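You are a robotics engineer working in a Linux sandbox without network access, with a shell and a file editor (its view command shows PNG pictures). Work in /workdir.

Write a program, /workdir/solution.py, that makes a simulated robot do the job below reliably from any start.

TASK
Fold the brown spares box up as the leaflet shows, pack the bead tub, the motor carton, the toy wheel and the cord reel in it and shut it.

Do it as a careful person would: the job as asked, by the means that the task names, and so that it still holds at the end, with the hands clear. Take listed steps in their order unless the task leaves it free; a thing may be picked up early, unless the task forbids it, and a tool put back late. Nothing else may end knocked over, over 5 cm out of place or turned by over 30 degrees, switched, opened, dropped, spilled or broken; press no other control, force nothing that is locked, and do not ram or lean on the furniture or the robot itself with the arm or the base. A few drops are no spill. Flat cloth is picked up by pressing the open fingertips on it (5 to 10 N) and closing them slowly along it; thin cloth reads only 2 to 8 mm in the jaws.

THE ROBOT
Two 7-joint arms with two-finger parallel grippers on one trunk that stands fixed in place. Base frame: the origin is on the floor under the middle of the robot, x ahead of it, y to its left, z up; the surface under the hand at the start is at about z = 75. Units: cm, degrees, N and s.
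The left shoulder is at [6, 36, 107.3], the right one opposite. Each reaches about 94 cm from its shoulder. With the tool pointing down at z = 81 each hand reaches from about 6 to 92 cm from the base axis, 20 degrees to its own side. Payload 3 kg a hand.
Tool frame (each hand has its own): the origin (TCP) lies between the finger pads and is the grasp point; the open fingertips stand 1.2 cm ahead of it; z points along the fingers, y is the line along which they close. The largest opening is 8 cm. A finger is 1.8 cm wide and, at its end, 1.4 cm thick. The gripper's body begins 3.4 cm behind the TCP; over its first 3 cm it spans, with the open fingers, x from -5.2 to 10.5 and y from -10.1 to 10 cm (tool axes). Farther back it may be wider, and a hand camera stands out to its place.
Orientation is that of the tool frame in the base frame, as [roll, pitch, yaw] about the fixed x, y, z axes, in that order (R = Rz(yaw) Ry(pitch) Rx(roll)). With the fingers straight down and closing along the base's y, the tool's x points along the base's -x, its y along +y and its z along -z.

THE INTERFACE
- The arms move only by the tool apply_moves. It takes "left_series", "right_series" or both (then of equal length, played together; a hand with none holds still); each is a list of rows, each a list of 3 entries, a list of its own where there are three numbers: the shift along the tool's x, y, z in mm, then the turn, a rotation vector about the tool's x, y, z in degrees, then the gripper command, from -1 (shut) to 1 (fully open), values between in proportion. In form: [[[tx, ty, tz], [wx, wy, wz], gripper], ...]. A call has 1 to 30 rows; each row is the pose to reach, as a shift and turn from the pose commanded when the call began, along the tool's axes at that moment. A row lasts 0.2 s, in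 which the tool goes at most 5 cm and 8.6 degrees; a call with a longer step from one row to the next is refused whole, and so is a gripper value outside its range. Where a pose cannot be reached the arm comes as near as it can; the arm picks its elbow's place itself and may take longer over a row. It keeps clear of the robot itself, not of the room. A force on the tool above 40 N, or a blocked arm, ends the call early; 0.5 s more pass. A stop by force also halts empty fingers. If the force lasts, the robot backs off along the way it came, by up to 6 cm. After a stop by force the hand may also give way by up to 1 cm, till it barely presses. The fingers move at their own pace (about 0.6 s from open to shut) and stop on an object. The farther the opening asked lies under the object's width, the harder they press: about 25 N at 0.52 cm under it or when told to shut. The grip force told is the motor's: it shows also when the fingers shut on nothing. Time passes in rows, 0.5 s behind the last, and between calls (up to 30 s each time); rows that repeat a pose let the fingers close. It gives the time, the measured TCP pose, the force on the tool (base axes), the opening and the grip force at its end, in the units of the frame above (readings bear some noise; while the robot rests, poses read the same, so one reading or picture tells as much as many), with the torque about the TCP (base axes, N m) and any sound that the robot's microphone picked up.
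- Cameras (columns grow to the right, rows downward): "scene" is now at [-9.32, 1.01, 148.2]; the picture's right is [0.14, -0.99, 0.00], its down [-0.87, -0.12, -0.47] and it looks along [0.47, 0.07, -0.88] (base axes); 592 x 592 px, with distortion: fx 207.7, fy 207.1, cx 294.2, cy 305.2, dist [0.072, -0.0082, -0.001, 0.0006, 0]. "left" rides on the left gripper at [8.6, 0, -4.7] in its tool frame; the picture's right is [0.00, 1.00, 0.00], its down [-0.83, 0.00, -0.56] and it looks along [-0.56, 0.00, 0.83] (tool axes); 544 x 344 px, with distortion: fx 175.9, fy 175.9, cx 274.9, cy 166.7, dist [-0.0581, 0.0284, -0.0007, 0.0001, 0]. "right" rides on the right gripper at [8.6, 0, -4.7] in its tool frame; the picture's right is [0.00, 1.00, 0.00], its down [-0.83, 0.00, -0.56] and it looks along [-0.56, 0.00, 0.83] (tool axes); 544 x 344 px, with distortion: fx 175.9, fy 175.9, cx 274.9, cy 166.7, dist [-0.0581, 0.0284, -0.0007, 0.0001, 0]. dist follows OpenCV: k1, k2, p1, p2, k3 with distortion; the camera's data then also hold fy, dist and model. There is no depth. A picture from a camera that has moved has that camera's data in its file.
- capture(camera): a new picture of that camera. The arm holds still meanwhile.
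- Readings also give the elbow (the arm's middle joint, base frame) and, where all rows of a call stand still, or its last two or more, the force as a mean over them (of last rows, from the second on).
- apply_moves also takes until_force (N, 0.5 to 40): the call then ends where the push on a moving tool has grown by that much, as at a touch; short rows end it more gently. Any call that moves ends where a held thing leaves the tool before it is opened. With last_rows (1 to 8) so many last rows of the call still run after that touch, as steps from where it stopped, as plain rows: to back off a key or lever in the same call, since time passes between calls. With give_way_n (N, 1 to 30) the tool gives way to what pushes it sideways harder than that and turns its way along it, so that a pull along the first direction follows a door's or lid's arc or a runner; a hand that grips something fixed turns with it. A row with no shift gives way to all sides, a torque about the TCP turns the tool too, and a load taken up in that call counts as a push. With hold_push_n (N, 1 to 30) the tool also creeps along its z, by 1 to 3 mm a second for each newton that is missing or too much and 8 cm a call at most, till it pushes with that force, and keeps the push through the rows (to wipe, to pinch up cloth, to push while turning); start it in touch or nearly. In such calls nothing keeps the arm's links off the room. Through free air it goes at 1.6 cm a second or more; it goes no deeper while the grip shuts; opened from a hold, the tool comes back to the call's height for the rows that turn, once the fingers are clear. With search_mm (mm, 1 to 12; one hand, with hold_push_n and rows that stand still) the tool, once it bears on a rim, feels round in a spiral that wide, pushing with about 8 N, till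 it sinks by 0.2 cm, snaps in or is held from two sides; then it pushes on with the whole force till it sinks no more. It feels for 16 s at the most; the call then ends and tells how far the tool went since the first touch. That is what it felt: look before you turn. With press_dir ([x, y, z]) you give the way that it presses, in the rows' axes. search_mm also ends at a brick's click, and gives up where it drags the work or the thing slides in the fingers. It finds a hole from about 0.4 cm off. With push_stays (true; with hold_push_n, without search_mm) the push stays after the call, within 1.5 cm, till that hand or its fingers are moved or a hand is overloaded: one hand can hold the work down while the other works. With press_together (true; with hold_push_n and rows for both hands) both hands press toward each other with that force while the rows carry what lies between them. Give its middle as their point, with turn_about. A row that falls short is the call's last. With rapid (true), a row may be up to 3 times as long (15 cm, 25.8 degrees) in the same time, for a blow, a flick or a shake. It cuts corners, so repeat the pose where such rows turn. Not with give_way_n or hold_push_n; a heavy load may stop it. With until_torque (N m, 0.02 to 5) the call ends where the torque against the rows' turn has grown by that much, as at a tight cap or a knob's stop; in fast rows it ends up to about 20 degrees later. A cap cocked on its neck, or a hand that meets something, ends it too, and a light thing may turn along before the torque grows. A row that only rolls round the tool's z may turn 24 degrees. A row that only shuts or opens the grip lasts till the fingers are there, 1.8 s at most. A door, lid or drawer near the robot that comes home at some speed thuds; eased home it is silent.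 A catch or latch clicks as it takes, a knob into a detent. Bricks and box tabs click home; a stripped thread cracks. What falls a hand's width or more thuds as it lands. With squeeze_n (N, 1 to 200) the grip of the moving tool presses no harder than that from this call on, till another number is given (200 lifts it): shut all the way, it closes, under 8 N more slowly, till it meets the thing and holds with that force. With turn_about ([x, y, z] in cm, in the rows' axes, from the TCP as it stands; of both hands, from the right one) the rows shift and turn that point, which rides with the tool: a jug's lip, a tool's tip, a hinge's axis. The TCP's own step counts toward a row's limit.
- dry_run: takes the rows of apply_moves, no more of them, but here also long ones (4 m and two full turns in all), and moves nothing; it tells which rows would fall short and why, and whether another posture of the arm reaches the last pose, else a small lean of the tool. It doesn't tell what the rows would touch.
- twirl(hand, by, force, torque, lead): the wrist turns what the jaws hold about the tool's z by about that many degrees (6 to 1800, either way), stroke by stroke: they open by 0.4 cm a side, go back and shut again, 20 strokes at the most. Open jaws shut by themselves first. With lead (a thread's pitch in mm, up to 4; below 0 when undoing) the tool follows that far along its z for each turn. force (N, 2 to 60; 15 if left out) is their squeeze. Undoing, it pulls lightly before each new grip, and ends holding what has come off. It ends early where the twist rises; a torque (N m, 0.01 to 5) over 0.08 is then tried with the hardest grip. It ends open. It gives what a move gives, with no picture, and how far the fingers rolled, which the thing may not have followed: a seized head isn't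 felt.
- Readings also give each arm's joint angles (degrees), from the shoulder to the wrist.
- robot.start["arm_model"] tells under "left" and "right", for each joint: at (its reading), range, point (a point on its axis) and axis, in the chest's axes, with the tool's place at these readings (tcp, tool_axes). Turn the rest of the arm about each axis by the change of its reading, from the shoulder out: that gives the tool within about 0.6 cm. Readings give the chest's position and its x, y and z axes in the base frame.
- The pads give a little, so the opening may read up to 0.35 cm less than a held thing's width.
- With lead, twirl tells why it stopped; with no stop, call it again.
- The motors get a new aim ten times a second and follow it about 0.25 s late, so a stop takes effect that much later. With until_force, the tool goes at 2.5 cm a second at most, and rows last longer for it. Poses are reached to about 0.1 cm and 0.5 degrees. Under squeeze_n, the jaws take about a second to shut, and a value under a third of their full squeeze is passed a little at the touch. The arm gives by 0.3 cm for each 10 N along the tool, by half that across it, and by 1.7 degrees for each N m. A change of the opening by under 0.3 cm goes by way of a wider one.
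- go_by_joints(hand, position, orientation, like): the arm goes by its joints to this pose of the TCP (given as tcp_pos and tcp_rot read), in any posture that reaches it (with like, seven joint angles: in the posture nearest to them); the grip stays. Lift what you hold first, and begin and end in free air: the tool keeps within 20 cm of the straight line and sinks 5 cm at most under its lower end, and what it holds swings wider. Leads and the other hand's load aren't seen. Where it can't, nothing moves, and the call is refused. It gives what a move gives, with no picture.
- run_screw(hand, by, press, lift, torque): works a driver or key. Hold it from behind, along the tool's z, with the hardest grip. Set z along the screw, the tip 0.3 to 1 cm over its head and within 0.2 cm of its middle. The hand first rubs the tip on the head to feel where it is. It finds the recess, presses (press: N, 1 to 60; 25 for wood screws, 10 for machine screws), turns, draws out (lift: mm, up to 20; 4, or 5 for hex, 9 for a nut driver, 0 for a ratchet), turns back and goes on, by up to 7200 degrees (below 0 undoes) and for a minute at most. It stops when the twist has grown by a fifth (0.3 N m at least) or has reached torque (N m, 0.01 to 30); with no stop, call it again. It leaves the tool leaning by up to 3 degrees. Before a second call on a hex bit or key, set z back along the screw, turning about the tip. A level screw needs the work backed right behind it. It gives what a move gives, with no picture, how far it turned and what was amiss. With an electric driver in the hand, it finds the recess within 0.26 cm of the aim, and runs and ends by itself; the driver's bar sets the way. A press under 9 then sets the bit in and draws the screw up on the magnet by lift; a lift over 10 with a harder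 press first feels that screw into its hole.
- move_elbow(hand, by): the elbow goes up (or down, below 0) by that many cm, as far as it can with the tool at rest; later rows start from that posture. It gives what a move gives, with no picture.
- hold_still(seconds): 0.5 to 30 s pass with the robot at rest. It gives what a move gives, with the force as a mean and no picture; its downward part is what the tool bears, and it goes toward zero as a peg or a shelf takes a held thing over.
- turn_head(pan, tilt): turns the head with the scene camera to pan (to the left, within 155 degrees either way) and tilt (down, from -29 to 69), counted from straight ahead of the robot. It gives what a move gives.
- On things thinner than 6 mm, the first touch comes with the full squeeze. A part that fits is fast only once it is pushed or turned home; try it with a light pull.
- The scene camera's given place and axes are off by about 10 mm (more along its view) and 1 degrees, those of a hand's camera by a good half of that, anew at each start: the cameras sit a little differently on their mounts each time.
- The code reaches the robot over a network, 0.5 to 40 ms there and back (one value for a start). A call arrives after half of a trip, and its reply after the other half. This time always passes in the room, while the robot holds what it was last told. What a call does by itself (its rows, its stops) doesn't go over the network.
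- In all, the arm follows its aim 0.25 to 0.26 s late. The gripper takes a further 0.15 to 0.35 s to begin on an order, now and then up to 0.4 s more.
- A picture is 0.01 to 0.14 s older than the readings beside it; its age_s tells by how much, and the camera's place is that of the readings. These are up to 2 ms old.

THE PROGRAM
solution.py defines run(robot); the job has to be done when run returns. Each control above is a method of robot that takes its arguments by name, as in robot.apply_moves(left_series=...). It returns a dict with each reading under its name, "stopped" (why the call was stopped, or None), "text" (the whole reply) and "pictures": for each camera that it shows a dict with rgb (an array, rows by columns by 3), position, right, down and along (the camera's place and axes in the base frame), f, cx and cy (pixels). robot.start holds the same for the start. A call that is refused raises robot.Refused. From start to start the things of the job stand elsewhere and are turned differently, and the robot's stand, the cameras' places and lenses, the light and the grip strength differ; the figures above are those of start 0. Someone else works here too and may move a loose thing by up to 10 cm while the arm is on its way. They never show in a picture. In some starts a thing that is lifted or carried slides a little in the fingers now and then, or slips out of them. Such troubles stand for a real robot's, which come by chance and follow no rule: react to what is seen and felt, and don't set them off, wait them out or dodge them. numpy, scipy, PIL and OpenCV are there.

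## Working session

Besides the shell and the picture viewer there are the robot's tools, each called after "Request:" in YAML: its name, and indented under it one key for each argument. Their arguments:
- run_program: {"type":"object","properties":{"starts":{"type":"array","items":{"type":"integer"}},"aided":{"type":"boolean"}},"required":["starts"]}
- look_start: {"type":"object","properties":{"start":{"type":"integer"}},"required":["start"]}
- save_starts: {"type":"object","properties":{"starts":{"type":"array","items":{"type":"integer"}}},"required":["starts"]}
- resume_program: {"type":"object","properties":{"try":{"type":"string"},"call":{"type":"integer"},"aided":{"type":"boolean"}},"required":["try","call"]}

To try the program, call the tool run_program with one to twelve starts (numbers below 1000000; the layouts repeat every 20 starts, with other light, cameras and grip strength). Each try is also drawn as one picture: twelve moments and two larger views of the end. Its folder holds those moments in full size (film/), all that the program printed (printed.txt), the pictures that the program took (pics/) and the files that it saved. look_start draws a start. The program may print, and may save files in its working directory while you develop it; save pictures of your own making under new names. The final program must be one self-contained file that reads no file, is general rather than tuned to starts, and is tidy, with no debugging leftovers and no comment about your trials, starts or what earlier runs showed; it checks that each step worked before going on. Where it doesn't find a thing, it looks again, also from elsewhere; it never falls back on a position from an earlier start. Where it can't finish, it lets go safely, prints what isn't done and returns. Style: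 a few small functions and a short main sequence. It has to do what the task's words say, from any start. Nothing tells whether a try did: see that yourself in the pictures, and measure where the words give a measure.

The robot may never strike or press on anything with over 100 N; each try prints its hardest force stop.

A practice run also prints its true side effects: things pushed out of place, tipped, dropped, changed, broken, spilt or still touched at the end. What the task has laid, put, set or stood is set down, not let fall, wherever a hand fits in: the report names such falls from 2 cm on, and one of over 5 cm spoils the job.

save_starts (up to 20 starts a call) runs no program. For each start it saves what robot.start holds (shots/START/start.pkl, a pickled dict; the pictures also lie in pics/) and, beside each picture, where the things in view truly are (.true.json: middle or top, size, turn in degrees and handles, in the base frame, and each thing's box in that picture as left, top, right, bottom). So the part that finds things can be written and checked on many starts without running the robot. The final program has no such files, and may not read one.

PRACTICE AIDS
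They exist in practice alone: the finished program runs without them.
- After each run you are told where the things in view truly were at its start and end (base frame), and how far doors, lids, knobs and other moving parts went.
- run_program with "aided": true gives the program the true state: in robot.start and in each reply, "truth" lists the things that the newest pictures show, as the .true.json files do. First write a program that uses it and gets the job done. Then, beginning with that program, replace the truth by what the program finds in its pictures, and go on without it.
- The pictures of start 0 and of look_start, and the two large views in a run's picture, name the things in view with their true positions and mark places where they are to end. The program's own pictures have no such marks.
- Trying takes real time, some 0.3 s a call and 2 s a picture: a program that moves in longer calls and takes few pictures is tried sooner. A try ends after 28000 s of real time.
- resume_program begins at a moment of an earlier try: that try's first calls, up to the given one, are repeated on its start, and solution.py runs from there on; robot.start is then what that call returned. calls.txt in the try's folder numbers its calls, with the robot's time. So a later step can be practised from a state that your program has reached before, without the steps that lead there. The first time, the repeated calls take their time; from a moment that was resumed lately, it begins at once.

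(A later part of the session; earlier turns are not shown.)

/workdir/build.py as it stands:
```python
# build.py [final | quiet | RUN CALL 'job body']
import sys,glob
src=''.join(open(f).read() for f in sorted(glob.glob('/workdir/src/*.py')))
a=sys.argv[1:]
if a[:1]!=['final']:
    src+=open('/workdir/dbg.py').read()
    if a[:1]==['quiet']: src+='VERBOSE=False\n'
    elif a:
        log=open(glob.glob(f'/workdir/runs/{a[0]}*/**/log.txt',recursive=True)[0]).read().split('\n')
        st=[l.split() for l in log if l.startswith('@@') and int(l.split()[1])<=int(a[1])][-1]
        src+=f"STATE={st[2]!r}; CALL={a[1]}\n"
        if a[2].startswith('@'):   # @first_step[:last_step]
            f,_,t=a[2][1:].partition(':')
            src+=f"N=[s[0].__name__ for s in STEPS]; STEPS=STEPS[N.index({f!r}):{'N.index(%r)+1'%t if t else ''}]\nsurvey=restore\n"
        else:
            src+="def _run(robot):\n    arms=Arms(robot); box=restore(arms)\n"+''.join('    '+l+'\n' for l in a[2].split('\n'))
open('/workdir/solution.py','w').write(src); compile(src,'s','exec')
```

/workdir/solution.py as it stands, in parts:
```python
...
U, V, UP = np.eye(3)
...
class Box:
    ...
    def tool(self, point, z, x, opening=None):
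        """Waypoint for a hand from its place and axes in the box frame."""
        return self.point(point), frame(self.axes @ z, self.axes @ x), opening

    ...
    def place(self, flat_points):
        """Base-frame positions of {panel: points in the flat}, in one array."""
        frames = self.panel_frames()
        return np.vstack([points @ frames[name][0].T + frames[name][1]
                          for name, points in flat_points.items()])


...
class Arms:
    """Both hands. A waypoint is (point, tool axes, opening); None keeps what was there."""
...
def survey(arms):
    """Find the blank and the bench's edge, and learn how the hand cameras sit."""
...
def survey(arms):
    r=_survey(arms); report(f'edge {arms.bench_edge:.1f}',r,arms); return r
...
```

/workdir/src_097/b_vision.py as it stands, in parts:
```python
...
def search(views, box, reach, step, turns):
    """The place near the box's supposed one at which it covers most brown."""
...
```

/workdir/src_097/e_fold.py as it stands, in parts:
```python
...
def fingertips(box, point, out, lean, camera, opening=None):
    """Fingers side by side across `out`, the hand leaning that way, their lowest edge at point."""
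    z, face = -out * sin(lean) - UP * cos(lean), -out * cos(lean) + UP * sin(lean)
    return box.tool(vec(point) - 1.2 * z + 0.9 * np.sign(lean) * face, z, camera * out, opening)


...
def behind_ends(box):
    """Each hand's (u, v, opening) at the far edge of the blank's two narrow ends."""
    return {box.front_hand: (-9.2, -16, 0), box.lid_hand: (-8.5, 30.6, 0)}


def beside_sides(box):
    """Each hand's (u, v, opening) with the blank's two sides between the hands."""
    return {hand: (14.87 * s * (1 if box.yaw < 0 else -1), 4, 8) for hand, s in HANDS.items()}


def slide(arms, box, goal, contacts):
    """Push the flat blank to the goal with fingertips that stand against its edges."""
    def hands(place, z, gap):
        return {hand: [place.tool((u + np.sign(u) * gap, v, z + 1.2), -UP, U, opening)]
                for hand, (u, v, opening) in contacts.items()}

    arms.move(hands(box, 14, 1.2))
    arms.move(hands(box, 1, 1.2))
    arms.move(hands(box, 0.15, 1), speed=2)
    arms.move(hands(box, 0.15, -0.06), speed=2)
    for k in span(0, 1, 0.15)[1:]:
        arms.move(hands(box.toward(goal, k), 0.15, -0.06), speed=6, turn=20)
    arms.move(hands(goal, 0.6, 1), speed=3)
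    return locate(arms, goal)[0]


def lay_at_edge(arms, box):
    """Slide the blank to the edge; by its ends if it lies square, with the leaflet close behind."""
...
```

Request:
resume_program:
  try: "097_start207"
  call: 107
  aided: true

```text
start 207: the program ran to its end; ended at 151 s after 19 calls; force stops 0; side effects: none; picture: runs/098_start207/film.png
truly, at the start (base frame, cm): brown spares box middle [66.9, 10.7, 75.1], turned 151.0 degrees; bead tub middle [56.2, 40.5, 76.3], turned 101.0 degrees; brown spares box inside top [66.8, 10.5, 75.3], turned 151.0 degrees; motor carton middle [68.2, 35.6, 76.3], turned -102.0 degrees; toy wheel middle [68.1, -34.4, 76.0], turned -16.0 degrees; cord reel middle [73.5, -24.9, 76.3], turned -109.0 degrees; brown spares box left lid wing middle [65.3, -13.1, 75.1], turned to 0.0 degrees (shut 90.0, open 0.0); brown spares box lid flap middle [51.8, -16.4, 75.1], turned to 0.0 degrees (shut 90.0, open 0.0); brown spares box right front ear middle [62.2, 25.6, 75.1], turned to -0.0 degrees (shut 90.0, open 0.0); brown spares box lid middle [56.6, -7.8, 75.1], turned to 0.0 degrees (shut 90.0, open 0.0); brown spares box right side middle [57.0, 16.2, 75.1], turned to -0.0 degrees (shut 90.0, open 0.0); brown spares box left back ear middle [71.5, -4.2, 75.1], turned to 0.0 degrees (shut 90.0, open 0.0); brown spares box front wall middle [72.1, 20.1, 75.1], turned to -0.0 degrees (shut 90.0, open 0.0); brown spares box wall top middle [73.6, 22.7, 75.1], turned to -0.0 degrees (shut 90.0, open 0.0); brown spares box inner wall middle [75.0, 25.3, 75.1], turned to -0.0 degrees (shut 90.0, open 0.0); brown spares box back wall middle [61.6, 1.2, 75.1], turned to -0.0 degrees (shut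 90.0, open 0.0)
truly, at the end (base frame, cm): brown spares box middle [66.9, 10.7, 75.1], turned 151.0 degrees; bead tub middle [56.2, 49.0, 76.3], turned 101.0 degrees; brown spares box inside top [66.8, 10.5, 75.3], turned 151.0 degrees; motor carton middle [68.2, 48.9, 76.3], turned -102.0 degrees; toy wheel middle [68.2, -49.0, 76.0], turned -16.0 degrees; cord reel middle [58.3, -49.0, 76.3], turned -109.0 degrees; brown spares box right side middle [57.0, 16.2, 75.1], turned to -0.0 degrees (shut 90.0, open 0.0); brown spares box left side middle [76.7, 5.1, 75.1], turned to -0.0 degrees (shut 90.0, open 0.0); brown spares box left back ear middle [71.5, -4.2, 75.1], turned to 0.0 degrees (shut 90.0, open 0.0); brown spares box right back ear middle [51.7, 6.8, 75.1], turned to 0.0 degrees (shut 90.0, open 0.0); brown spares box right front ear middle [62.2, 25.6, 75.1], turned to -0.0 degrees (shut 90.0, open 0.0); brown spares box left front ear middle [82.0, 14.5, 75.1], turned to -0.0 degrees (shut 90.0, open 0.0); brown spares box back wall middle [61.6, 1.2, 75.1], turned to -0.0 degrees (shut 90.0, open 0.0); brown spares box left lid wing middle [65.3, -13.1, 75.1], turned to 0.0 degrees (shut 90.0, open 0.0); brown spares box right lid wing middle [47.4, -3.1, 75.1], turned to 0.0 degrees (shut 90.0, open 0.0); brown spares box front wall middle [72.1, 20.1, 75.1], turned to -0.0 degrees (shut 90.0, open 0.0)
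truly, parts that move: brown spares box left lid wing turns from 90 (shut) to 0 (open) degrees: 0 at the start, 0 to 0 on the way, 0 at the end; brown spares box lid flap turns from 90 (shut) to 0 (open) degrees: 0 at the start, 0 to 0 on the way, 0 at the end; brown spares box right front ear turns from 90 (shut) to 0 (open) degrees: -0 at the start, -0 to -0 on the way, -0 at the end; brown spares box lid turns from 90 (shut) to 0 (open) degrees: 0 at the start, 0 to 0 on the way, 0 at the end; brown spares box right side turns from 90 (shut) to 0 (open) degrees: -0 at the start, -0 to -0 on the way, -0 at the end; brown spares box left back ear turns from 90 (shut) to 0 (open) degrees: 0 at the start, 0 to 0 on the way, 0 at the end; brown spares box front wall turns from 90 (shut) to 0 (open) degrees: -0 at the start, -0 to -0 on the way, -0 at the end; brown spares box wall top turns from 90 (shut) to 0 (open) degrees: -0 at the start, -0 to -0 on the way, -0 at the end
15 edge 45.3 [ 66.8  10.7 -29.2] e[-0.1 -0.  -0.2] sh0.89 
1
17 !! the right arm did not reach its pose
  short [ 0.6  0.3 -1.2] 1.0 17 slide:592 app L[15.9 3.9 2.3]f1w7.96 R[-15.7 4.5 3.4]f1w8.01    [20,26,4,136,-6,18,0] [27,82,-3,27,3,71,53] []
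   every row is in reach right hand would fall short: row 1 (row 1: the arm is stretched; short by 1.2 cm and 1.0 degrees; no clear posture reaches the last pose from here; it does with the tool turned by [26.0, -15.0, 0.0] degrees about the base axes) [25.95, 28.4, 131.8] [35.06, -21.86, 103.69]
12 overlook:480 cap     
13 survey:490 app L[58.7 21.9 94. ]f1w7.96 R[ 58.7 -12.1 94.1]f0w8.01    [8,10,7,127,-2,43,-69] [13,15,12,120,-4,46,-58]
14 survey:492 cap     
15 survey:492 cap     
## 15 edge 45.3 [ 66.8  10.7 -29.2] e[-0.1 -0.  -0.2] sh0.89 
16 slide:591 app L[16. 4. 15.2]f1w7.96 R[-15.9 4.3 15.2]f1w8.01 LEAF=[96.7,13.2] LFE=-0 LS=-0   [18,7,7,138,-1,35,-3] [28,72,-6,27,6,81,53]
17 slide:592 app L[15.9 3.9 2.3]f1w7.96 R[-15.7 4.5 3.4]f1w8.01    [20,26,4,136,-6,18,0] [27,82,-3,27,3,71,53]
!! the right arm did not reach its pose
```

```bash
cd /workdir && python3 - <<'E'
s=open('src/e_fold.py').read()
s=s.replace('''    return {box.front_hand: (-9.2, -16, 0), box.lid_hand: (-8.5, 30.6, 0)}''','''    return {box.front_hand: (-8.3, -16, 0), box.lid_hand: (-7.6, 30.6, 0)}''')
s=s.replace("(14.87 * s *","(13.97 * s *")
s=s.replace('''    """Push the flat blank to the goal with fingertips that stand against its edges."""
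    def hands(place, z, gap):
        return {hand: [place.tool((u + np.sign(u) * gap, v, z + 1.2), -UP, U, opening)]
                for hand, (u, v, opening) in contacts.items()}

''','''    """Push the flat blank to the goal by its edges; a hand leans to reach behind a far blank."""
    lean = np.interp(box.x, (61, 66), (0.1, 18))

    def hands(place, z, gap):
        return {hand: [fingertips(place, (u - gap, v, z), U, lean, 1, opening) if u < 0 else
                       fingertips(place, (u + gap, v, z), -U, 0.1, -1, opening)]
                for hand, (u, v, opening) in contacts.items()}

''')
open('src/e_fold.py','w').write(s)
E
python3 build.py && cat >> solution.py <<'E'
def _run(robot):
    arms=Arms(robot); box=survey(arms)
    try: lay_at_edge(arms,box)
    except Stuck: pass
    print('\n'.join(' '.join(l.split())[:170] for l in LOG.lines if ' slide:' in l))
E
```

```text
(no output)
```

Request:
resume_program:
  try: "097_start207"
  call: 107
  aided: true

```text
start 207: the program ran to its end; ended at 172 s after 33 calls; force stops 0; side effects: none; picture: runs/099_start207/film.png
truly, at the start (base frame, cm): brown spares box middle [66.9, 10.7, 75.1], turned 151.0 degrees; bead tub middle [56.2, 40.5, 76.3], turned 101.0 degrees; brown spares box inside top [66.8, 10.5, 75.3], turned 151.0 degrees; motor carton middle [68.2, 35.6, 76.3], turned -102.0 degrees; toy wheel middle [68.1, -34.4, 76.0], turned -16.0 degrees; cord reel middle [73.5, -24.9, 76.3], turned -109.0 degrees; brown spares box left lid wing middle [65.3, -13.1, 75.1], turned to 0.0 degrees (shut 90.0, open 0.0); brown spares box lid flap middle [51.8, -16.4, 75.1], turned to 0.0 degrees (shut 90.0, open 0.0); brown spares box right front ear middle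 [62.2, 25.6, 75.1], turned to -0.0 degrees (shut 90.0, open 0.0); brown spares box lid middle [56.6, -7.8, 75.1], turned to 0.0 degrees (shut 90.0, open 0.0); brown spares box right side middle [57.0, 16.2, 75.1], turned to -0.0 degrees (shut 90.0, open 0.0); brown spares box left back ear middle [71.5, -4.2, 75.1], turned to 0.0 degrees (shut 90.0, open 0.0); brown spares box front wall middle [72.1, 20.1, 75.1], turned to -0.0 degrees (shut 90.0, open 0.0); brown spares box wall top middle [73.6, 22.7, 75.1], turned to -0.0 degrees (shut 90.0, open 0.0); brown spares box inner wall middle [75.0, 25.3, 75.1], turned to -0.0 degrees (shut 90.0, open 0.0); brown spares box back wall middle [61.6, 1.2, 75.1], turned to -0.0 degrees (shut 90.0, open 0.0)
truly, at the end (base frame, cm): brown spares box middle [56.1, 6.7, 75.2], turned 179.0 degrees; bead tub middle [56.2, 49.0, 76.3], turned 101.0 degrees; brown spares box inside top [56.1, 6.5, 75.3], turned 179.0 degrees; motor carton middle [68.2, 48.9, 76.3], turned -102.0 degrees; toy wheel middle [68.2, -49.0, 76.0], turned -16.0 degrees; cord reel middle [58.3, -49.0, 76.3], turned -109.0 degrees; brown spares box front wall middle [56.4, 17.5, 75.2], turned to -0.0 degrees (shut 90.0, open 0.0); brown spares box wall top middle [56.4, 20.5, 75.2], turned to 0.0 degrees (shut 90.0, open 0.0); brown spares box lid middle [55.6, -14.5, 75.1], turned to 0.1 degrees (shut 90.0, open 0.0); brown spares box inner wall middle [56.5, 23.4, 75.2], turned to 0.0 degrees (shut 90.0, open 0.0); brown spares box lid flap middle [55.4, -24.3, 75.1], turned to 0.0 degrees (shut 90.0, open 0.0); brown spares box right front ear middle [45.1, 17.7, 75.2], turned to 0.0 degrees (shut 90.0, open 0.0); brown spares box right lid wing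 middle [45.4, -14.6, 75.2], turned to 0.0 degrees (shut 90.0, open 0.0); brown spares box left lid wing middle [65.9, -15.0, 75.2], turned to 0.1 degrees (shut 90.0, open 0.0); brown spares box left front ear middle [67.7, 17.2, 75.2], turned to 0.0 degrees (shut 90.0, open 0.0); brown spares box back wall middle [55.9, -4.2, 75.2], turned to -0.2 degrees (shut 90.0, open 0.0)
truly, parts that move: brown spares box left lid wing turns from 90 (shut) to 0 (open) degrees: 0 at the start, 0 to 0.1 on the way, 0.1 at the end; brown spares box lid flap turns from 90 (shut) to 0 (open) degrees: 0 at the start, 0 to 0 on the way, 0 at the end; brown spares box right front ear turns from 90 (shut) to 0 (open) degrees: -0 at the start, -0 to -0 on the way, 0 at the end; brown spares box lid turns from 90 (shut) to 0 (open) degrees: 0 at the start, 0 to 0.1 on the way, 0.1 at the end; brown spares box right side turns from 90 (shut) to 0 (open) degrees: -0 at the start, -0.1 to -0 on the way, -0.1 at the end; brown spares box left back ear turns from 90 (shut) to 0 (open) degrees: 0 at the start, 0 to 0 on the way, 0 at the end; brown spares box front wall turns from 90 (shut) to 0 (open) degrees: -0 at the start, -0 to -0 on the way, -0 at the end; brown spares box wall top turns from 90 (shut) to 0 (open) degrees: -0 at the start, -0 to -0 on the way, 0 at the end
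15 edge 45.3 [ 66.8  10.7 -29.1] e[-0.1 -0.  -0.1] sh0.89 
33 at [56.1  6.7 -1.2] e[-0.  -0.  -0.2] sh0.81 
16 slide:594 app L[16.1 4.1 15.2]f0w7.96 R[-15.7 3.9 15.4]f1w8.01 LEAF=[96.7,13.2] LFE=-0 LS=-0 [18,7,7,138,-2,35,-2] [39,56,-16,62,-2,54,61]
17 slide:595 app L[15.9 3.9 2.3]f1w7.96 R[-15.7 3.9 2.5]f1w8.01 [20,26,4,136,-6,18,1] [37,70,-15,56,-2,46,64]
18 slide:596 app L[15.9 4. 1.3]f0w7.96 R[-15.5 3.9 1.5]f1w8.01 [20,28,4,136,-7,17,1] [37,70,-15,56,-2,45,64]
19 slide:597 app L[14.9 3.9 1.4]f1w7.96 R[-14.4 4. 1.5]f1w8.01 box=[66.7,10.7,75.2],151,0 [20,29,4,134,-7,18,1] [38,69,-15,59,-2,44,65]
20 slide:599 app L[15.6 6.5 1.3]f1w7.98 R[-13.7 4.3 1.6]f3w8.01 box=[65.4,10.4,75.2],154,0 [24,28,3,135,-6,17,7] [39,66,-14,65,-3,40,61]
21 slide:599 app L[16.2 8.8 1.3]f1w7.96 R[-12.7 4.5 1.6]f2w8.01 box=[63.8,9.8,75.2],158,0 [27,27,3,136,-5,17,13] [39,64,-14,69,-4,37,58]
22 slide:599 app L[16.7 11.1 1.4]f2w7.96 R[-11.9 4.8 1.6]f2w8.01 box=[62.3,9.1,75.2],162,0 [31,27,2,137,-3,16,19] [39,62,-13,73,-5,34,55]
23 slide:599 app L[17.1 13.4 1.4]f1w7.96 R[-11. 5. 1.6]f1w8.01 box=[60.8,8.4,75.2],166,0 [34,27,2,137,-2,16,25] [39,60,-12,77,-6,31,51]
24 slide:599 app L[17.5 15.6 1.3]f0w7.96 R[-9.9 5.2 1.7]f1w8.01 box=[59.3,7.9,75.2],170,0 [38,27,1,138,-1,16,31] [38,58,-10,80,-7,29,48]
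25 slide:599 app L[17.8 17.9 1.3]f1w7.96 R[-8.7 5.5 1.6]f2w8.01 box=[57.7,7.2,75.2],175,0 [42,27,0,137,0,16,37] [35,56,-5,83,-14,27,49]
26 slide:599 app L[18.1 19.9 1.4]f3w7.96 R[-7.5 5.7 1.5]f5w8.01 box=[56.1,6.6,75.2],179,0 [45,27,-1,137,1,16,43] [31,55,0,86,-22,25,50]
27 slide:600 app L[19. 20.3 1.9]f2w7.96 R[-8.3 5.2 2. ]f1w8.01 box=[56.1,6.7,75.2],179,0 [45,25,-1,139,1,16,43] [30,56,0,84,-21,27,48]
```

```bash
cd /workdir && python3 build.py final && cp -r src src_099 && ls runs/097_start209/pics | tail -8; ls runs/097_start209/pics | wc -l; cat > sheet.py <<'E'
# sheet.py RUN : for each start, the last look into the open tray and the last look at the shut box
import sys,glob,re
from PIL import Image,ImageDraw
runs=sorted(glob.glob(f'/workdir/runs/{sys.argv[1]}_*'))
W,H=272,172
out=Image.new('RGB',(W*4,H*((len(runs)+1)//2)))
for i,r in enumerate(runs):
    pics=sorted(glob.glob(r+'/pics/*_left.png'),key=lambda f:int(re.search(r'(\d+)_left',f)[1]))
    for j,f in enumerate((pics[-2],pics[-1])):
        im=Image.open(f).convert('RGB').crop((20,0,360,215)).resize((W,H)); ImageDraw.Draw(im).text((3,H-12),r[-3:],fill='red')
        out.paste(im,((i%2*2+j)*W,i//2*H))
out.save('/workdir/v/sheet.png')
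E
python3 sheet.py 097
```

```text
573_left.json
573_left.png
574_right.json
574_right.png
592_left.json
592_left.png
593_right.json
593_right.png
220
```

View /workdir/v/sheet.png

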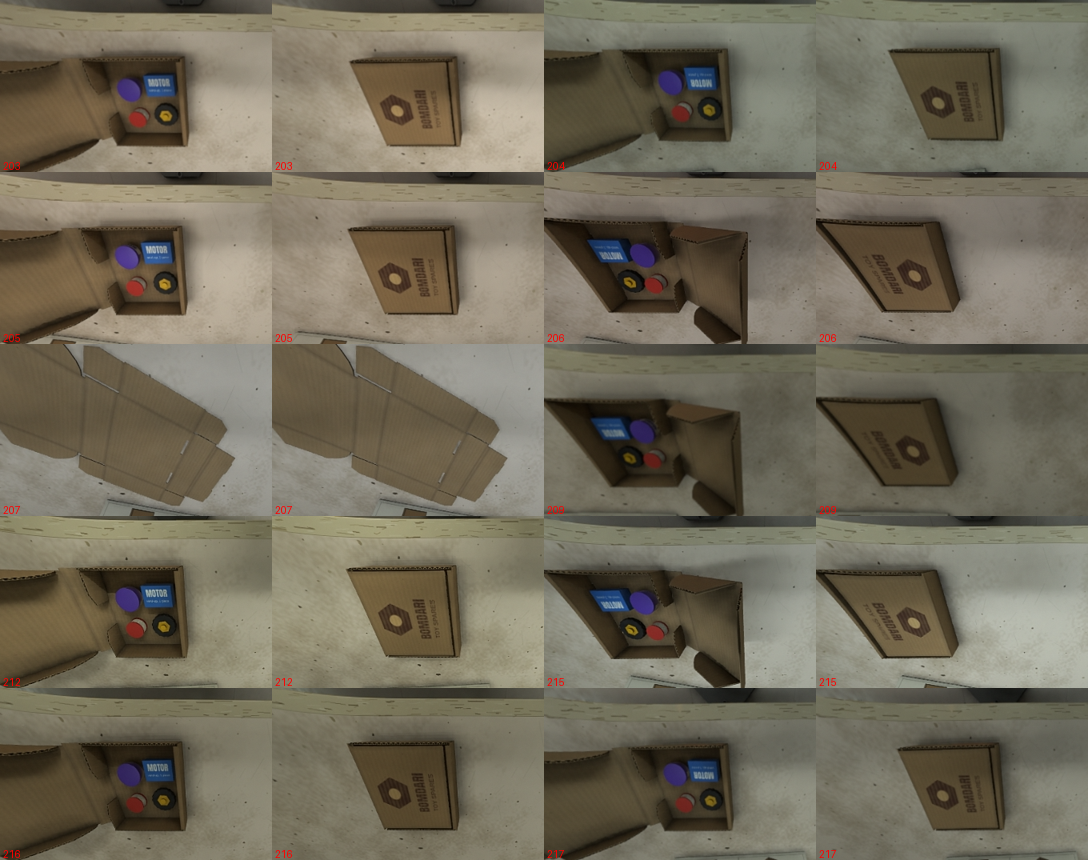

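Request:
run_program:
  starts: [227,218,236,200,201,202,208,210,211,213]
  aided: false

```text
start 227: the program ran to its end; ended at 640 s after 345 calls; force stops 0; side effects: none; picture: runs/100_start227/film.png
truly, at the start (base frame, cm): brown spares box middle [66.9, 10.7, 75.1], turned 151.0 degrees; bead tub middle [56.2, 40.5, 76.3], turned 101.0 degrees; brown spares box inside top [66.8, 10.5, 75.3], turned 151.0 degrees; motor carton middle [68.2, 35.6, 76.3], turned -102.0 degrees; toy wheel middle [68.1, -34.4, 76.0], turned -16.0 degrees; cord reel middle [73.5, -24.9, 76.3], turned -109.0 degrees; brown spares box left lid wing middle [65.3, -13.1, 75.1], turned to 0.0 degrees (shut 90.0, open 0.0); brown spares box left back ear middle [71.5, -4.2, 75.1], turned to 0.0 degrees (shut 90.0, open 0.0); brown spares box lid middle [56.6, -7.8, 75.1], turned to 0.0 degrees (shut 90.0, open 0.0); brown spares box lid flap middle [51.8, -16.4, 75.1], turned to 0.0 degrees (shut 90.0, open 0.0); brown spares box back wall middle [61.6, 1.2, 75.1], turned to -0.0 degrees (shut 90.0, open 0.0); brown spares box right side middle [57.0, 16.2, 75.1], turned to -0.0 degrees (shut 90.0, open 0.0); brown spares box right front ear middle [62.2, 25.6, 75.1], turned to -0.0 degrees (shut 90.0, open 0.0); brown spares box right lid wing middle [47.4, -3.1, 75.1], turned to 0.0 degrees (shut 90.0, open 0.0); brown spares box left side middle [76.7, 5.1, 75.1], turned to -0.0 degrees (shut 90.0, open 0.0); brown spares box right back ear middle [51.7, 6.8, 75.1], turned to 0.0 degrees (shut 90.0, open 0.0)
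truly, at the end (base frame, cm): brown spares box middle [56.7, -0.1, 75.1], turned 89.0 degrees; bead tub middle [56.1, 49.0, 76.3], turned 101.0 degrees; brown spares box inside top [56.6, -0.1, 75.3], turned 89.0 degrees; motor carton middle [68.2, 49.1, 76.3], turned -102.0 degrees; toy wheel middle [68.1, -49.0, 76.0], turned -16.0 degrees; cord reel middle [58.0, -49.0, 76.3], turned -109.0 degrees; brown spares box left lid wing middle [40.4, -7.8, 85.8], turned to 99.2 degrees (shut 90.0, open 0.0); brown spares box right lid wing middle [40.6, 7.9, 85.8], turned to 99.1 degrees (shut 90.0, open 0.0); brown spares box lid flap middle [34.3, 0.1, 91.8], turned to 52.7 degrees (shut 90.0, open 0.0); brown spares box left side middle [56.6, -8.8, 77.8], turned to 88.7 degrees (shut 90.0, open 0.0); brown spares box left back ear middle [48.8, -5.8, 77.9], turned to 88.7 degrees (shut 90.0, open 0.0); brown spares box lid middle [39.2, 0.1, 84.1], turned to 5.8 degrees (shut 90.0, open 0.0); brown spares box right back ear middle [48.9, 5.7, 77.8], turned to 88.1 degrees (shut 90.0, open 0.0); brown spares box right side middle [56.8, 8.6, 77.8], turned to 89.3 degrees (shut 90.0, open 0.0); brown spares box back wall middle [46.6, 0.0, 76.9], turned to 40.4 degrees (shut 90.0, open 0.0); brown spares box wall top middle [64.6, -0.2, 80.5], turned to 78.8 degrees (shut 90.0, open 0.0)
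truly, parts that move: brown spares box left lid wing turns from 90 (shut) to 0 (open) degrees: 0 at the start, 0 to 172 on the way, 99.2 at the end; brown spares box left back ear turns from 90 (shut) to 0 (open) degrees: 0 at the start, -10.6 to 151.1 on the way, 88.7 at the end; brown spares box lid turns from 90 (shut) to 0 (open) degrees: 0 at the start, -1.2 to 20.7 on the way, 5.8 at the end; brown spares box lid flap turns from 90 (shut) to 0 (open) degrees: 0 at the start, 0 to 105.2 on the way, 52.7 at the end; brown spares box back wall turns from 90 (shut) to 0 (open) degrees: -0 at the start, -0.2 to 42 on the way, 40.4 at the end; brown spares box right side turns from 90 (shut) to 0 (open) degrees: -0 at the start, -0.2 to 143.3 on the way, 89.3 at the end; brown spares box right front ear turns from 90 (shut) to 0 (open) degrees: -0 at the start, -19.9 to 150 on the way, 89.6 at the end; brown spares box right lid wing turns from 90 (shut) to 0 (open) degrees: 0 at the start, 0 to 172 on the way, 99.1 at the end
Stopped because it found no way there; nothing moved. Not done: fold wings, pack, turn lid aside, shut lid

start 218: the program ran to its end; ended at 812 s after 467 calls; force stops 0; side effects: none; picture: runs/100_start218/film.png
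truly, at the start (base frame, cm): brown spares box middle [62.2, 15.9, 75.1], turned 132.0 degrees; bead tub middle [64.9, 44.4, 76.3], turned 0.0 degrees; brown spares box inside top [62.0, 15.8, 75.3], turned 132.0 degrees; motor carton middle [55.4, 48.5, 76.3], turned -93.0 degrees; toy wheel middle [60.1, -25.3, 76.0], turned -37.0 degrees; cord reel middle [51.5, -35.2, 76.3], turned -20.0 degrees; brown spares box right front ear middle [62.6, 31.5, 75.1], turned to -0.0 degrees (shut 90.0, open 0.0); brown spares box right side middle [54.6, 24.3, 75.1], turned to 0.0 degrees (shut 90.0, open 0.0); brown spares box left lid wing middle [53.0, -6.1, 75.1], turned to 0.0 degrees (shut 90.0, open 0.0); brown spares box left back ear middle [61.7, 0.3, 75.1], turned to 0.0 degrees (shut 90.0, open 0.0); brown spares box front wall middle [70.2, 23.1, 75.1], turned to -0.0 degrees (shut 90.0, open 0.0); brown spares box wall top middle [72.4, 25.1, 75.1], turned to -0.0 degrees (shut 90.0, open 0.0); brown spares box inner wall middle [74.6, 27.1, 75.1], turned to -0.0 degrees (shut 90.0, open 0.0); brown spares box right back ear middle [46.6, 17.1, 75.1], turned to 0.0 degrees (shut 90.0, open 0.0); brown spares box lid middle [46.4, 1.8, 75.1], turned to -0.0 degrees (shut 90.0, open 0.0); brown spares box lid flap middle [39.1, -4.8, 75.1], turned to -0.0 degrees (shut 90.0, open 0.0)
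truly, at the end (base frame, cm): brown spares box middle [60.1, 0.0, 75.1], turned 180.0 degrees; brown spares box wall top middle [60.1, 7.9, 80.5], turned to 78.1 degrees (shut 90.0, open 0.0); brown spares box lid flap middle [60.1, 7.1, 78.1], turned to 86.9 degrees (shut 90.0, open 0.0); brown spares box inner wall middle [60.1, 7.5, 78.0], turned to 100.9 degrees (shut 90.0, open 0.0); brown spares box front wall middle [60.1, 8.2, 77.8], turned to 89.6 degrees (shut 90.0, open 0.0); brown spares box right front ear middle [54.4, 7.9, 77.8], turned to 89.6 degrees (shut 90.0, open 0.0); brown spares box lid middle [60.0, -0.7, 80.4], turned to 92.8 degrees (shut 90.0, open 0.0); brown spares box right lid wing middle [52.2, -0.3, 78.4], turned to 98.5 degrees (shut 90.0, open 0.0); brown spares box right side middle [51.4, 0.1, 77.8], turned to 89.9 degrees (shut 90.0, open 0.0); brown spares box back wall middle [60.0, -8.2, 77.8], turned to 87.7 degrees (shut 90.0, open 0.0); brown spares box left side middle [68.7, 0.0, 77.8], turned to 89.3 degrees (shut 90.0, open 0.0); brown spares box right back ear middle [54.3, -7.8, 77.8], turned to 89.5 degrees (shut 90.0, open 0.0); leaflet middle [95.5, 7.4, 88.3], turned -104.0 degrees
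truly, parts that move: brown spares box right front ear turns from 90 (shut) to 0 (open) degrees: -0 at the start, -20.4 to 150.5 on the way, 89.6 at the end; brown spares box right side turns from 90 (shut) to 0 (open) degrees: 0 at the start, -0.5 to 143.5 on the way, 89.9 at the end; brown spares box left lid wing turns from 90 (shut) to 0 (open) degrees: 0 at the start, 0 to 172 on the way, 98.1 at the end; brown spares box left back ear turns from 90 (shut) to 0 (open) degrees: 0 at the start, -8.8 to 150.5 on the way, 89.7 at the end; brown spares box front wall turns from 90 (shut) to 0 (open) degrees: -0 at the start, -0.2 to 90.5 on the way, 89.6 at the end; brown spares box wall top turns from 90 (shut) to 0 (open) degrees: -0 at the start, -0.1 to 80.7 on the way, 78.1 at the end; brown spares box inner wall turns from 90 (shut) to 0 (open) degrees: -0 at the start, -0 to 123.7 on the way, 100.9 at the end; brown spares box right back ear turns from 90 (shut) to 0 (open) degrees: 0 at the start, -20.3 to 149.7 on the way, 89.5 at the end

start 236: the program ran to its end; ended at 978 s after 567 calls; force stops 1, the hardest at 40 N; side effects: none; picture: runs/100_start236/film.png
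truly, at the start (base frame, cm): brown spares box middle [63.5, 2.2, 75.1], turned 167.0 degrees; bead tub middle [49.9, 24.6, 76.3], turned -30.0 degrees; brown spares box inside top [63.4, 2.0, 75.3], turned 167.0 degrees; motor carton middle [78.3, 31.5, 76.3], turned 30.0 degrees; toy wheel middle [70.5, -42.5, 76.0], turned -92.0 degrees; cord reel middle [60.6, -36.2, 76.3], turned -94.0 degrees; brown spares box right front ear middle [54.8, 15.1, 75.1], turned to -0.0 degrees (shut 90.0, open 0.0); brown spares box wall top middle [66.5, 15.7, 75.1], turned to -0.0 degrees (shut 90.0, open 0.0); brown spares box inner wall middle [67.1, 18.5, 75.1], turned to -0.0 degrees (shut 90.0, open 0.0); brown spares box front wall middle [65.8, 12.7, 75.1], turned to -0.0 degrees (shut 90.0, open 0.0); brown spares box lid flap middle [56.7, -28.1, 75.1], turned to 0.0 degrees (shut 90.0, open 0.0); brown spares box right side middle [52.4, 4.6, 75.1], turned to -0.0 degrees (shut 90.0, open 0.0); brown spares box lid middle [58.9, -18.4, 75.1], turned to 0.0 degrees (shut 90.0, open 0.0); brown spares box right lid wing middle [48.8, -16.5, 75.1], turned to 0.0 degrees (shut 90.0, open 0.0); brown spares box left front ear middle [76.8, 10.2, 75.1], turned to -0.0 degrees (shut 90.0, open 0.0); brown spares box left lid wing middle [68.8, -21.0, 75.1], turned to 0.0 degrees (shut 90.0, open 0.0)
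truly, at the end (base frame, cm): brown spares box middle [60.2, 0.0, 75.1], turned 180.0 degrees; brown spares box wall top middle [60.2, 7.8, 80.5], turned to 76.5 degrees (shut 90.0, open 0.0); brown spares box inner wall middle [60.2, 7.5, 78.0], turned to 102.5 degrees (shut 90.0, open 0.0); brown spares box front wall middle [60.2, 8.2, 77.8], turned to 89.6 degrees (shut 90.0, open 0.0); brown spares box lid flap middle [60.2, 7.0, 78.0], turned to 86.6 degrees (shut 90.0, open 0.0); brown spares box right front ear middle [54.5, 7.9, 77.8], turned to 89.6 degrees (shut 90.0, open 0.0); brown spares box lid middle [60.2, -0.7, 80.3], turned to 93.2 degrees (shut 90.0, open 0.0); brown spares box right lid wing middle [52.3, -0.4, 78.3], turned to 98.7 degrees (shut 90.0, open 0.0); brown spares box right side middle [51.5, 0.0, 77.8], turned to 89.7 degrees (shut 90.0, open 0.0); brown spares box left lid wing middle [68.1, -0.4, 78.3], turned to 98.5 degrees (shut 90.0, open 0.0); brown spares box back wall middle [60.2, -8.3, 77.8], turned to 87.7 degrees (shut 90.0, open 0.0); brown spares box left side middle [68.9, 0.0, 77.8], turned to 89.4 degrees (shut 90.0, open 0.0); brown spares box right back ear middle [54.5, -7.8, 77.8], turned to 89.5 degrees (shut 90.0, open 0.0)
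truly, parts that move: brown spares box right front ear turns from 90 (shut) to 0 (open) degrees: -0 at the start, -19.4 to 149.9 on the way, 89.6 at the end; brown spares box wall top turns from 90 (shut) to 0 (open) degrees: -0 at the start, -0.2 to 80.5 on the way, 76.5 at the end; brown spares box inner wall turns from 90 (shut) to 0 (open) degrees: -0 at the start, -0 to 123.3 on the way, 102.5 at the end; brown spares box front wall turns from 90 (shut) to 0 (open) degrees: -0 at the start, -0.5 to 90.5 on the way, 89.6 at the end; brown spares box lid flap turns from 90 (shut) to 0 (open) degrees: 0 at the start, 0 to 111.1 on the way, 86.6 at the end; brown spares box right side turns from 90 (shut) to 0 (open) degrees: -0 at the start, -0.4 to 143.2 on the way, 89.7 at the end; brown spares box lid turns from 90 (shut) to 0 (open) degrees: 0 at the start, -3.1 to 93.2 on the way, 93.2 at the end; brown spares box right lid wing turns from 90 (shut) to 0 (open) degrees: 0 at the start, 0 to 172 on the way, 98.7 at the end

start 200: the program ran to its end; ended at 859 s after 505 calls; force stops 1, the hardest at 40 N; side effects: none; picture: runs/100_start200/film.png
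truly, at the start (base frame, cm): brown spares box middle [47.1, 7.1, 75.1], turned -147.0 degrees; bead tub middle [51.7, 43.5, 76.3], turned 126.0 degrees; brown spares box inside top [47.2, 6.9, 75.3], turned -147.0 degrees; motor carton middle [50.9, 32.9, 76.3], turned -175.0 degrees; toy wheel middle [58.0, -34.1, 76.0], turned 43.0 degrees; cord reel middle [36.0, -24.1, 76.3], turned 169.0 degrees; brown spares box lid flap middle [63.9, -19.0, 75.1], turned to 0.0 degrees (shut 90.0, open 0.0); leaflet middle [84.8, -2.7, 88.3], turned -92.0 degrees; brown spares box lid middle [58.5, -10.7, 75.1], turned to 0.0 degrees (shut 90.0, open 0.0); brown spares box left lid wing middle [67.3, -5.4, 75.1], turned to 0.0 degrees (shut 90.0, open 0.0); brown spares box left front ear middle [50.8, 22.3, 75.1], turned to -0.0 degrees (shut 90.0, open 0.0); brown spares box right lid wing middle [50.1, -16.5, 75.1], turned to 0.0 degrees (shut 90.0, open 0.0); brown spares box inner wall middle [38.0, 21.2, 75.1], turned to -0.0 degrees (shut 90.0, open 0.0); brown spares box wall top middle [39.6, 18.7, 75.1], turned to -0.0 degrees (shut 90.0, open 0.0); brown spares box front wall middle [41.2, 16.2, 75.1], turned to -0.0 degrees (shut 90.0, open 0.0); brown spares box back wall middle [53.0, -2.0, 75.1], turned to -0.0 degrees (shut 90.0, open 0.0)
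truly, at the end (base frame, cm): brown spares box middle [45.5, -0.1, 75.1], turned -180.0 degrees; brown spares box wall top middle [45.5, 7.7, 80.5], turned to 76.9 degrees (shut 90.0, open 0.0); brown spares box lid flap middle [45.5, 6.9, 78.1], turned to 86.9 degrees (shut 90.0, open 0.0); brown spares box inner wall middle [45.5, 7.4, 78.0], turned to 102.1 degrees (shut 90.0, open 0.0); brown spares box front wall middle [45.5, 8.1, 77.8], turned to 89.6 degrees (shut 90.0, open 0.0); brown spares box right front ear middle [39.8, 7.7, 77.8], turned to 89.6 degrees (shut 90.0, open 0.0); brown spares box lid middle [45.5, -0.8, 80.4], turned to 92.9 degrees (shut 90.0, open 0.0); brown spares box right lid wing middle [37.6, -0.5, 78.3], turned to 98.9 degrees (shut 90.0, open 0.0); brown spares box right side middle [36.9, -0.1, 77.8], turned to 89.6 degrees (shut 90.0, open 0.0); brown spares box back wall middle [45.5, -8.4, 77.8], turned to 87.7 degrees (shut 90.0, open 0.0); brown spares box left side middle [54.2, -0.1, 77.8], turned to 89.4 degrees (shut 90.0, open 0.0); brown spares box right back ear middle [39.8, -8.0, 77.8], turned to 89.5 degrees (shut 90.0, open 0.0)
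truly, parts that move: brown spares box lid flap turns from 90 (shut) to 0 (open) degrees: 0 at the start, 0 to 109.7 on the way, 86.9 at the end; brown spares box lid turns from 90 (shut) to 0 (open) degrees: 0 at the start, -1.2 to 92.9 on the way, 92.9 at the end; brown spares box left lid wing turns from 90 (shut) to 0 (open) degrees: 0 at the start, 0 to 172 on the way, 99.3 at the end; brown spares box left front ear turns from 90 (shut) to 0 (open) degrees: -0 at the start, -10.6 to 150.4 on the way, 89.6 at the end; brown spares box right lid wing turns from 90 (shut) to 0 (open) degrees: 0 at the start, 0 to 172 on the way, 98.9 at the end; brown spares box inner wall turns from 90 (shut) to 0 (open) degrees: -0 at the start, -0 to 125.4 on the way, 102.1 at the end; brown spares box wall top turns from 90 (shut) to 0 (open) degrees: -0 at the start, -0.2 to 79.6 on the way, 76.9 at the end; brown spares box front wall turns from 90 (shut) to 0 (open) degrees: -0 at the start, -1.6 to 90.5 on the way, 89.6 at the end

start 201: the program ran to its end; ended at 842 s after 487 calls; force stops 0; side effects: none; picture: runs/100_start201/film.png
truly, at the start (base frame, cm): brown spares box middle [58.5, 2.8, 75.1], turned -167.0 degrees; bead tub middle [57.1, 37.4, 76.3], turned 128.0 degrees; brown spares box inside top [58.5, 2.6, 75.3], turned -167.0 degrees; motor carton middle [52.3, 29.3, 76.3], turned -76.0 degrees; toy wheel middle [57.1, -35.9, 76.0], turned -91.0 degrees; cord reel middle [44.0, -15.3, 76.3], turned -11.0 degrees; brown spares box inner wall middle [54.8, 19.2, 75.1], turned to -0.0 degrees (shut 90.0, open 0.0); brown spares box wall top middle [55.5, 16.3, 75.1], turned to -0.0 degrees (shut 90.0, open 0.0); brown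 spares box front wall middle [56.1, 13.4, 75.1], turned to -0.0 degrees (shut 90.0, open 0.0); brown spares box left front ear middle [67.1, 15.7, 75.1], turned to -0.0 degrees (shut 90.0, open 0.0); brown spares box right lid wing middle [53.1, -20.4, 75.1], turned to 0.0 degrees (shut 90.0, open 0.0); brown spares box right back ear middle [49.8, -10.2, 75.1], turned to 0.0 degrees (shut 90.0, open 0.0); brown spares box right front ear middle [45.1, 10.8, 75.1], turned to -0.0 degrees (shut 90.0, open 0.0); brown spares box lid middle [63.1, -17.8, 75.1], turned to 0.0 degrees (shut 90.0, open 0.0); brown spares box back wall middle [60.8, -7.8, 75.1], turned to -0.0 degrees (shut 90.0, open 0.0); brown spares box lid flap middle [65.2, -27.4, 75.1], turned to 0.0 degrees (shut 90.0, open 0.0)
truly, at the end (base frame, cm): brown spares box middle [55.2, -0.2, 75.1], turned 180.0 degrees; brown spares box wall top middle [55.2, 7.6, 80.5], turned to 77.4 degrees (shut 90.0, open 0.0); brown spares box lid flap middle [55.2, 6.8, 78.1], turned to 86.9 degrees (shut 90.0, open 0.0); brown spares box inner wall middle [55.2, 7.2, 78.0], turned to 101.7 degrees (shut 90.0, open 0.0); brown spares box front wall middle [55.2, 8.0, 77.8], turned to 89.6 degrees (shut 90.0, open 0.0); brown spares box right front ear middle [49.5, 7.6, 77.8], turned to 89.6 degrees (shut 90.0, open 0.0); brown spares box lid middle [55.2, -0.9, 80.4], turned to 92.9 degrees (shut 90.0, open 0.0); brown spares box right lid wing middle [47.3, -0.6, 78.3], turned to 98.6 degrees (shut 90.0, open 0.0); brown spares box right side middle [46.6, -0.2, 77.8], turned to 89.8 degrees (shut 90.0, open 0.0); brown spares box back wall middle [55.2, -8.5, 77.8], turned to 87.7 degrees (shut 90.0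, open 0.0); brown spares box left side middle [63.9, -0.2, 77.8], turned to 89.4 degrees (shut 90.0, open 0.0); brown spares box right back ear middle [49.5, -8.1, 77.8], turned to 89.5 degrees (shut 90.0, open 0.0); leaflet middle [91.8, -1.5, 88.3], turned -72.0 degrees
truly, parts that move: brown spares box inner wall turns from 90 (shut) to 0 (open) degrees: -0 at the start, -0.1 to 123.3 on the way, 101.7 at the end; brown spares box wall top turns from 90 (shut) to 0 (open) degrees: -0 at the start, -0.1 to 79.5 on the way, 77.4 at the end; brown spares box front wall turns from 90 (shut) to 0 (open) degrees: -0 at the start, -0.3 to 90.5 on the way, 89.6 at the end; brown spares box left front ear turns from 90 (shut) to 0 (open) degrees: -0 at the start, -11.2 to 149.2 on the way, 89.6 at the end; brown spares box right lid wing turns from 90 (shut) to 0 (open) degrees: 0 at the start, 0 to 172 on the way, 98.6 at the end; brown spares box right back ear turns from 90 (shut) to 0 (open) degrees: 0 at the start, -21.5 to 150.3 on the way, 89.5 at the end; brown spares box right front ear turns from 90 (shut) to 0 (open) degrees: -0 at the start, -21.5 to 149.7 on the way, 89.6 at the end; brown spares box lid turns from 90 (shut) to 0 (open) degrees: 0 at the start, -1.1 to 92.9 on the way, 92.9 at the end

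start 202: the program ran to its end; ended at 887 s after 526 calls; force stops 1, the hardest at 40 N; side effects: none; picture: runs/100_start202/film.png
truly, at the start (base frame, cm): brown spares box middle [46.9, 4.8, 75.1], turned -170.0 degrees; bead tub middle [47.3, 42.4, 76.3], turned 158.0 degrees; brown spares box inside top [47.0, 4.7, 75.3], turned -170.0 degrees; motor carton middle [33.0, 35.8, 76.3], turned 28.0 degrees; toy wheel middle [36.8, -35.5, 76.0], turned -29.0 degrees; cord reel middle [55.2, -36.4, 76.3], turned -41.0 degrees; brown spares box wall top middle [44.6, 18.5, 75.1], turned to -0.0 degrees (shut 90.0, open 0.0); brown spares box inner wall middle [44.1, 21.4, 75.1], turned to -0.0 degrees (shut 90.0, open 0.0); brown spares box front wall middle [45.1, 15.5, 75.1], turned to -0.0 degrees (shut 90.0, open 0.0); brown spares box left front ear middle [56.2, 17.4, 75.1], turned to -0.0 degrees (shut 90.0, open 0.0); brown spares box left side middle [58.1, 6.8, 75.1], turned to -0.0 degrees (shut 90.0, open 0.0); brown spares box right front ear middle [34.0, 13.5, 75.1], turned to -0.0 degrees (shut 90.0, open 0.0); leaflet middle [74.2, 9.6, 88.3], turned -92.0 degrees; brown spares box right side middle [35.8, 2.9, 75.1], turned to -0.0 degrees (shut 90.0, open 0.0); brown spares box lid middle [50.5, -16.0, 75.1], turned to 0.0 degrees (shut 90.0, open 0.0); brown spares box lid flap middle [52.2, -25.7, 75.1], turned to 0.0 degrees (shut 90.0, open 0.0)
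truly, at the end (base frame, cm): brown spares box middle [40.2, 0.0, 75.1], turned 180.0 degrees; brown spares box wall top middle [40.3, 7.8, 80.5], turned to 78.9 degrees (shut 90.0, open 0.0); brown spares box inner wall middle [40.3, 7.4, 78.0], turned to 100.1 degrees (shut 90.0, open 0.0); brown spares box front wall middle [40.3, 8.2, 77.8], turned to 89.6 degrees (shut 90.0, open 0.0); brown spares box lid flap middle [40.3, 7.0, 78.0], turned to 86.7 degrees (shut 90.0, open 0.0); brown spares box right front ear middle [34.6, 7.8, 77.8], turned to 89.6 degrees (shut 90.0, open 0.0); brown spares box lid middle [40.2, -0.7, 80.3], turned to 93.1 degrees (shut 90.0, open 0.0); brown spares box right lid wing middle [32.3, -0.4, 78.3], turned to 98.7 degrees (shut 90.0, open 0.0); brown spares box right side middle [31.6, 0.0, 77.8], turned to 90.0 degrees (shut 90.0, open 0.0); brown spares box back wall middle [40.2, -8.3, 77.8], turned to 87.7 degrees (shut 90.0, open 0.0); brown spares box left side middle [48.9, -0.1, 77.8], turned to 89.4 degrees (shut 90.0, open 0.0); brown spares box right back ear middle [34.5, -7.8, 77.8], turned to 89.5 degrees (shut 90.0, open 0.0); leaflet middle [74.2, 9.6, 88.3], turned -92.0 degrees
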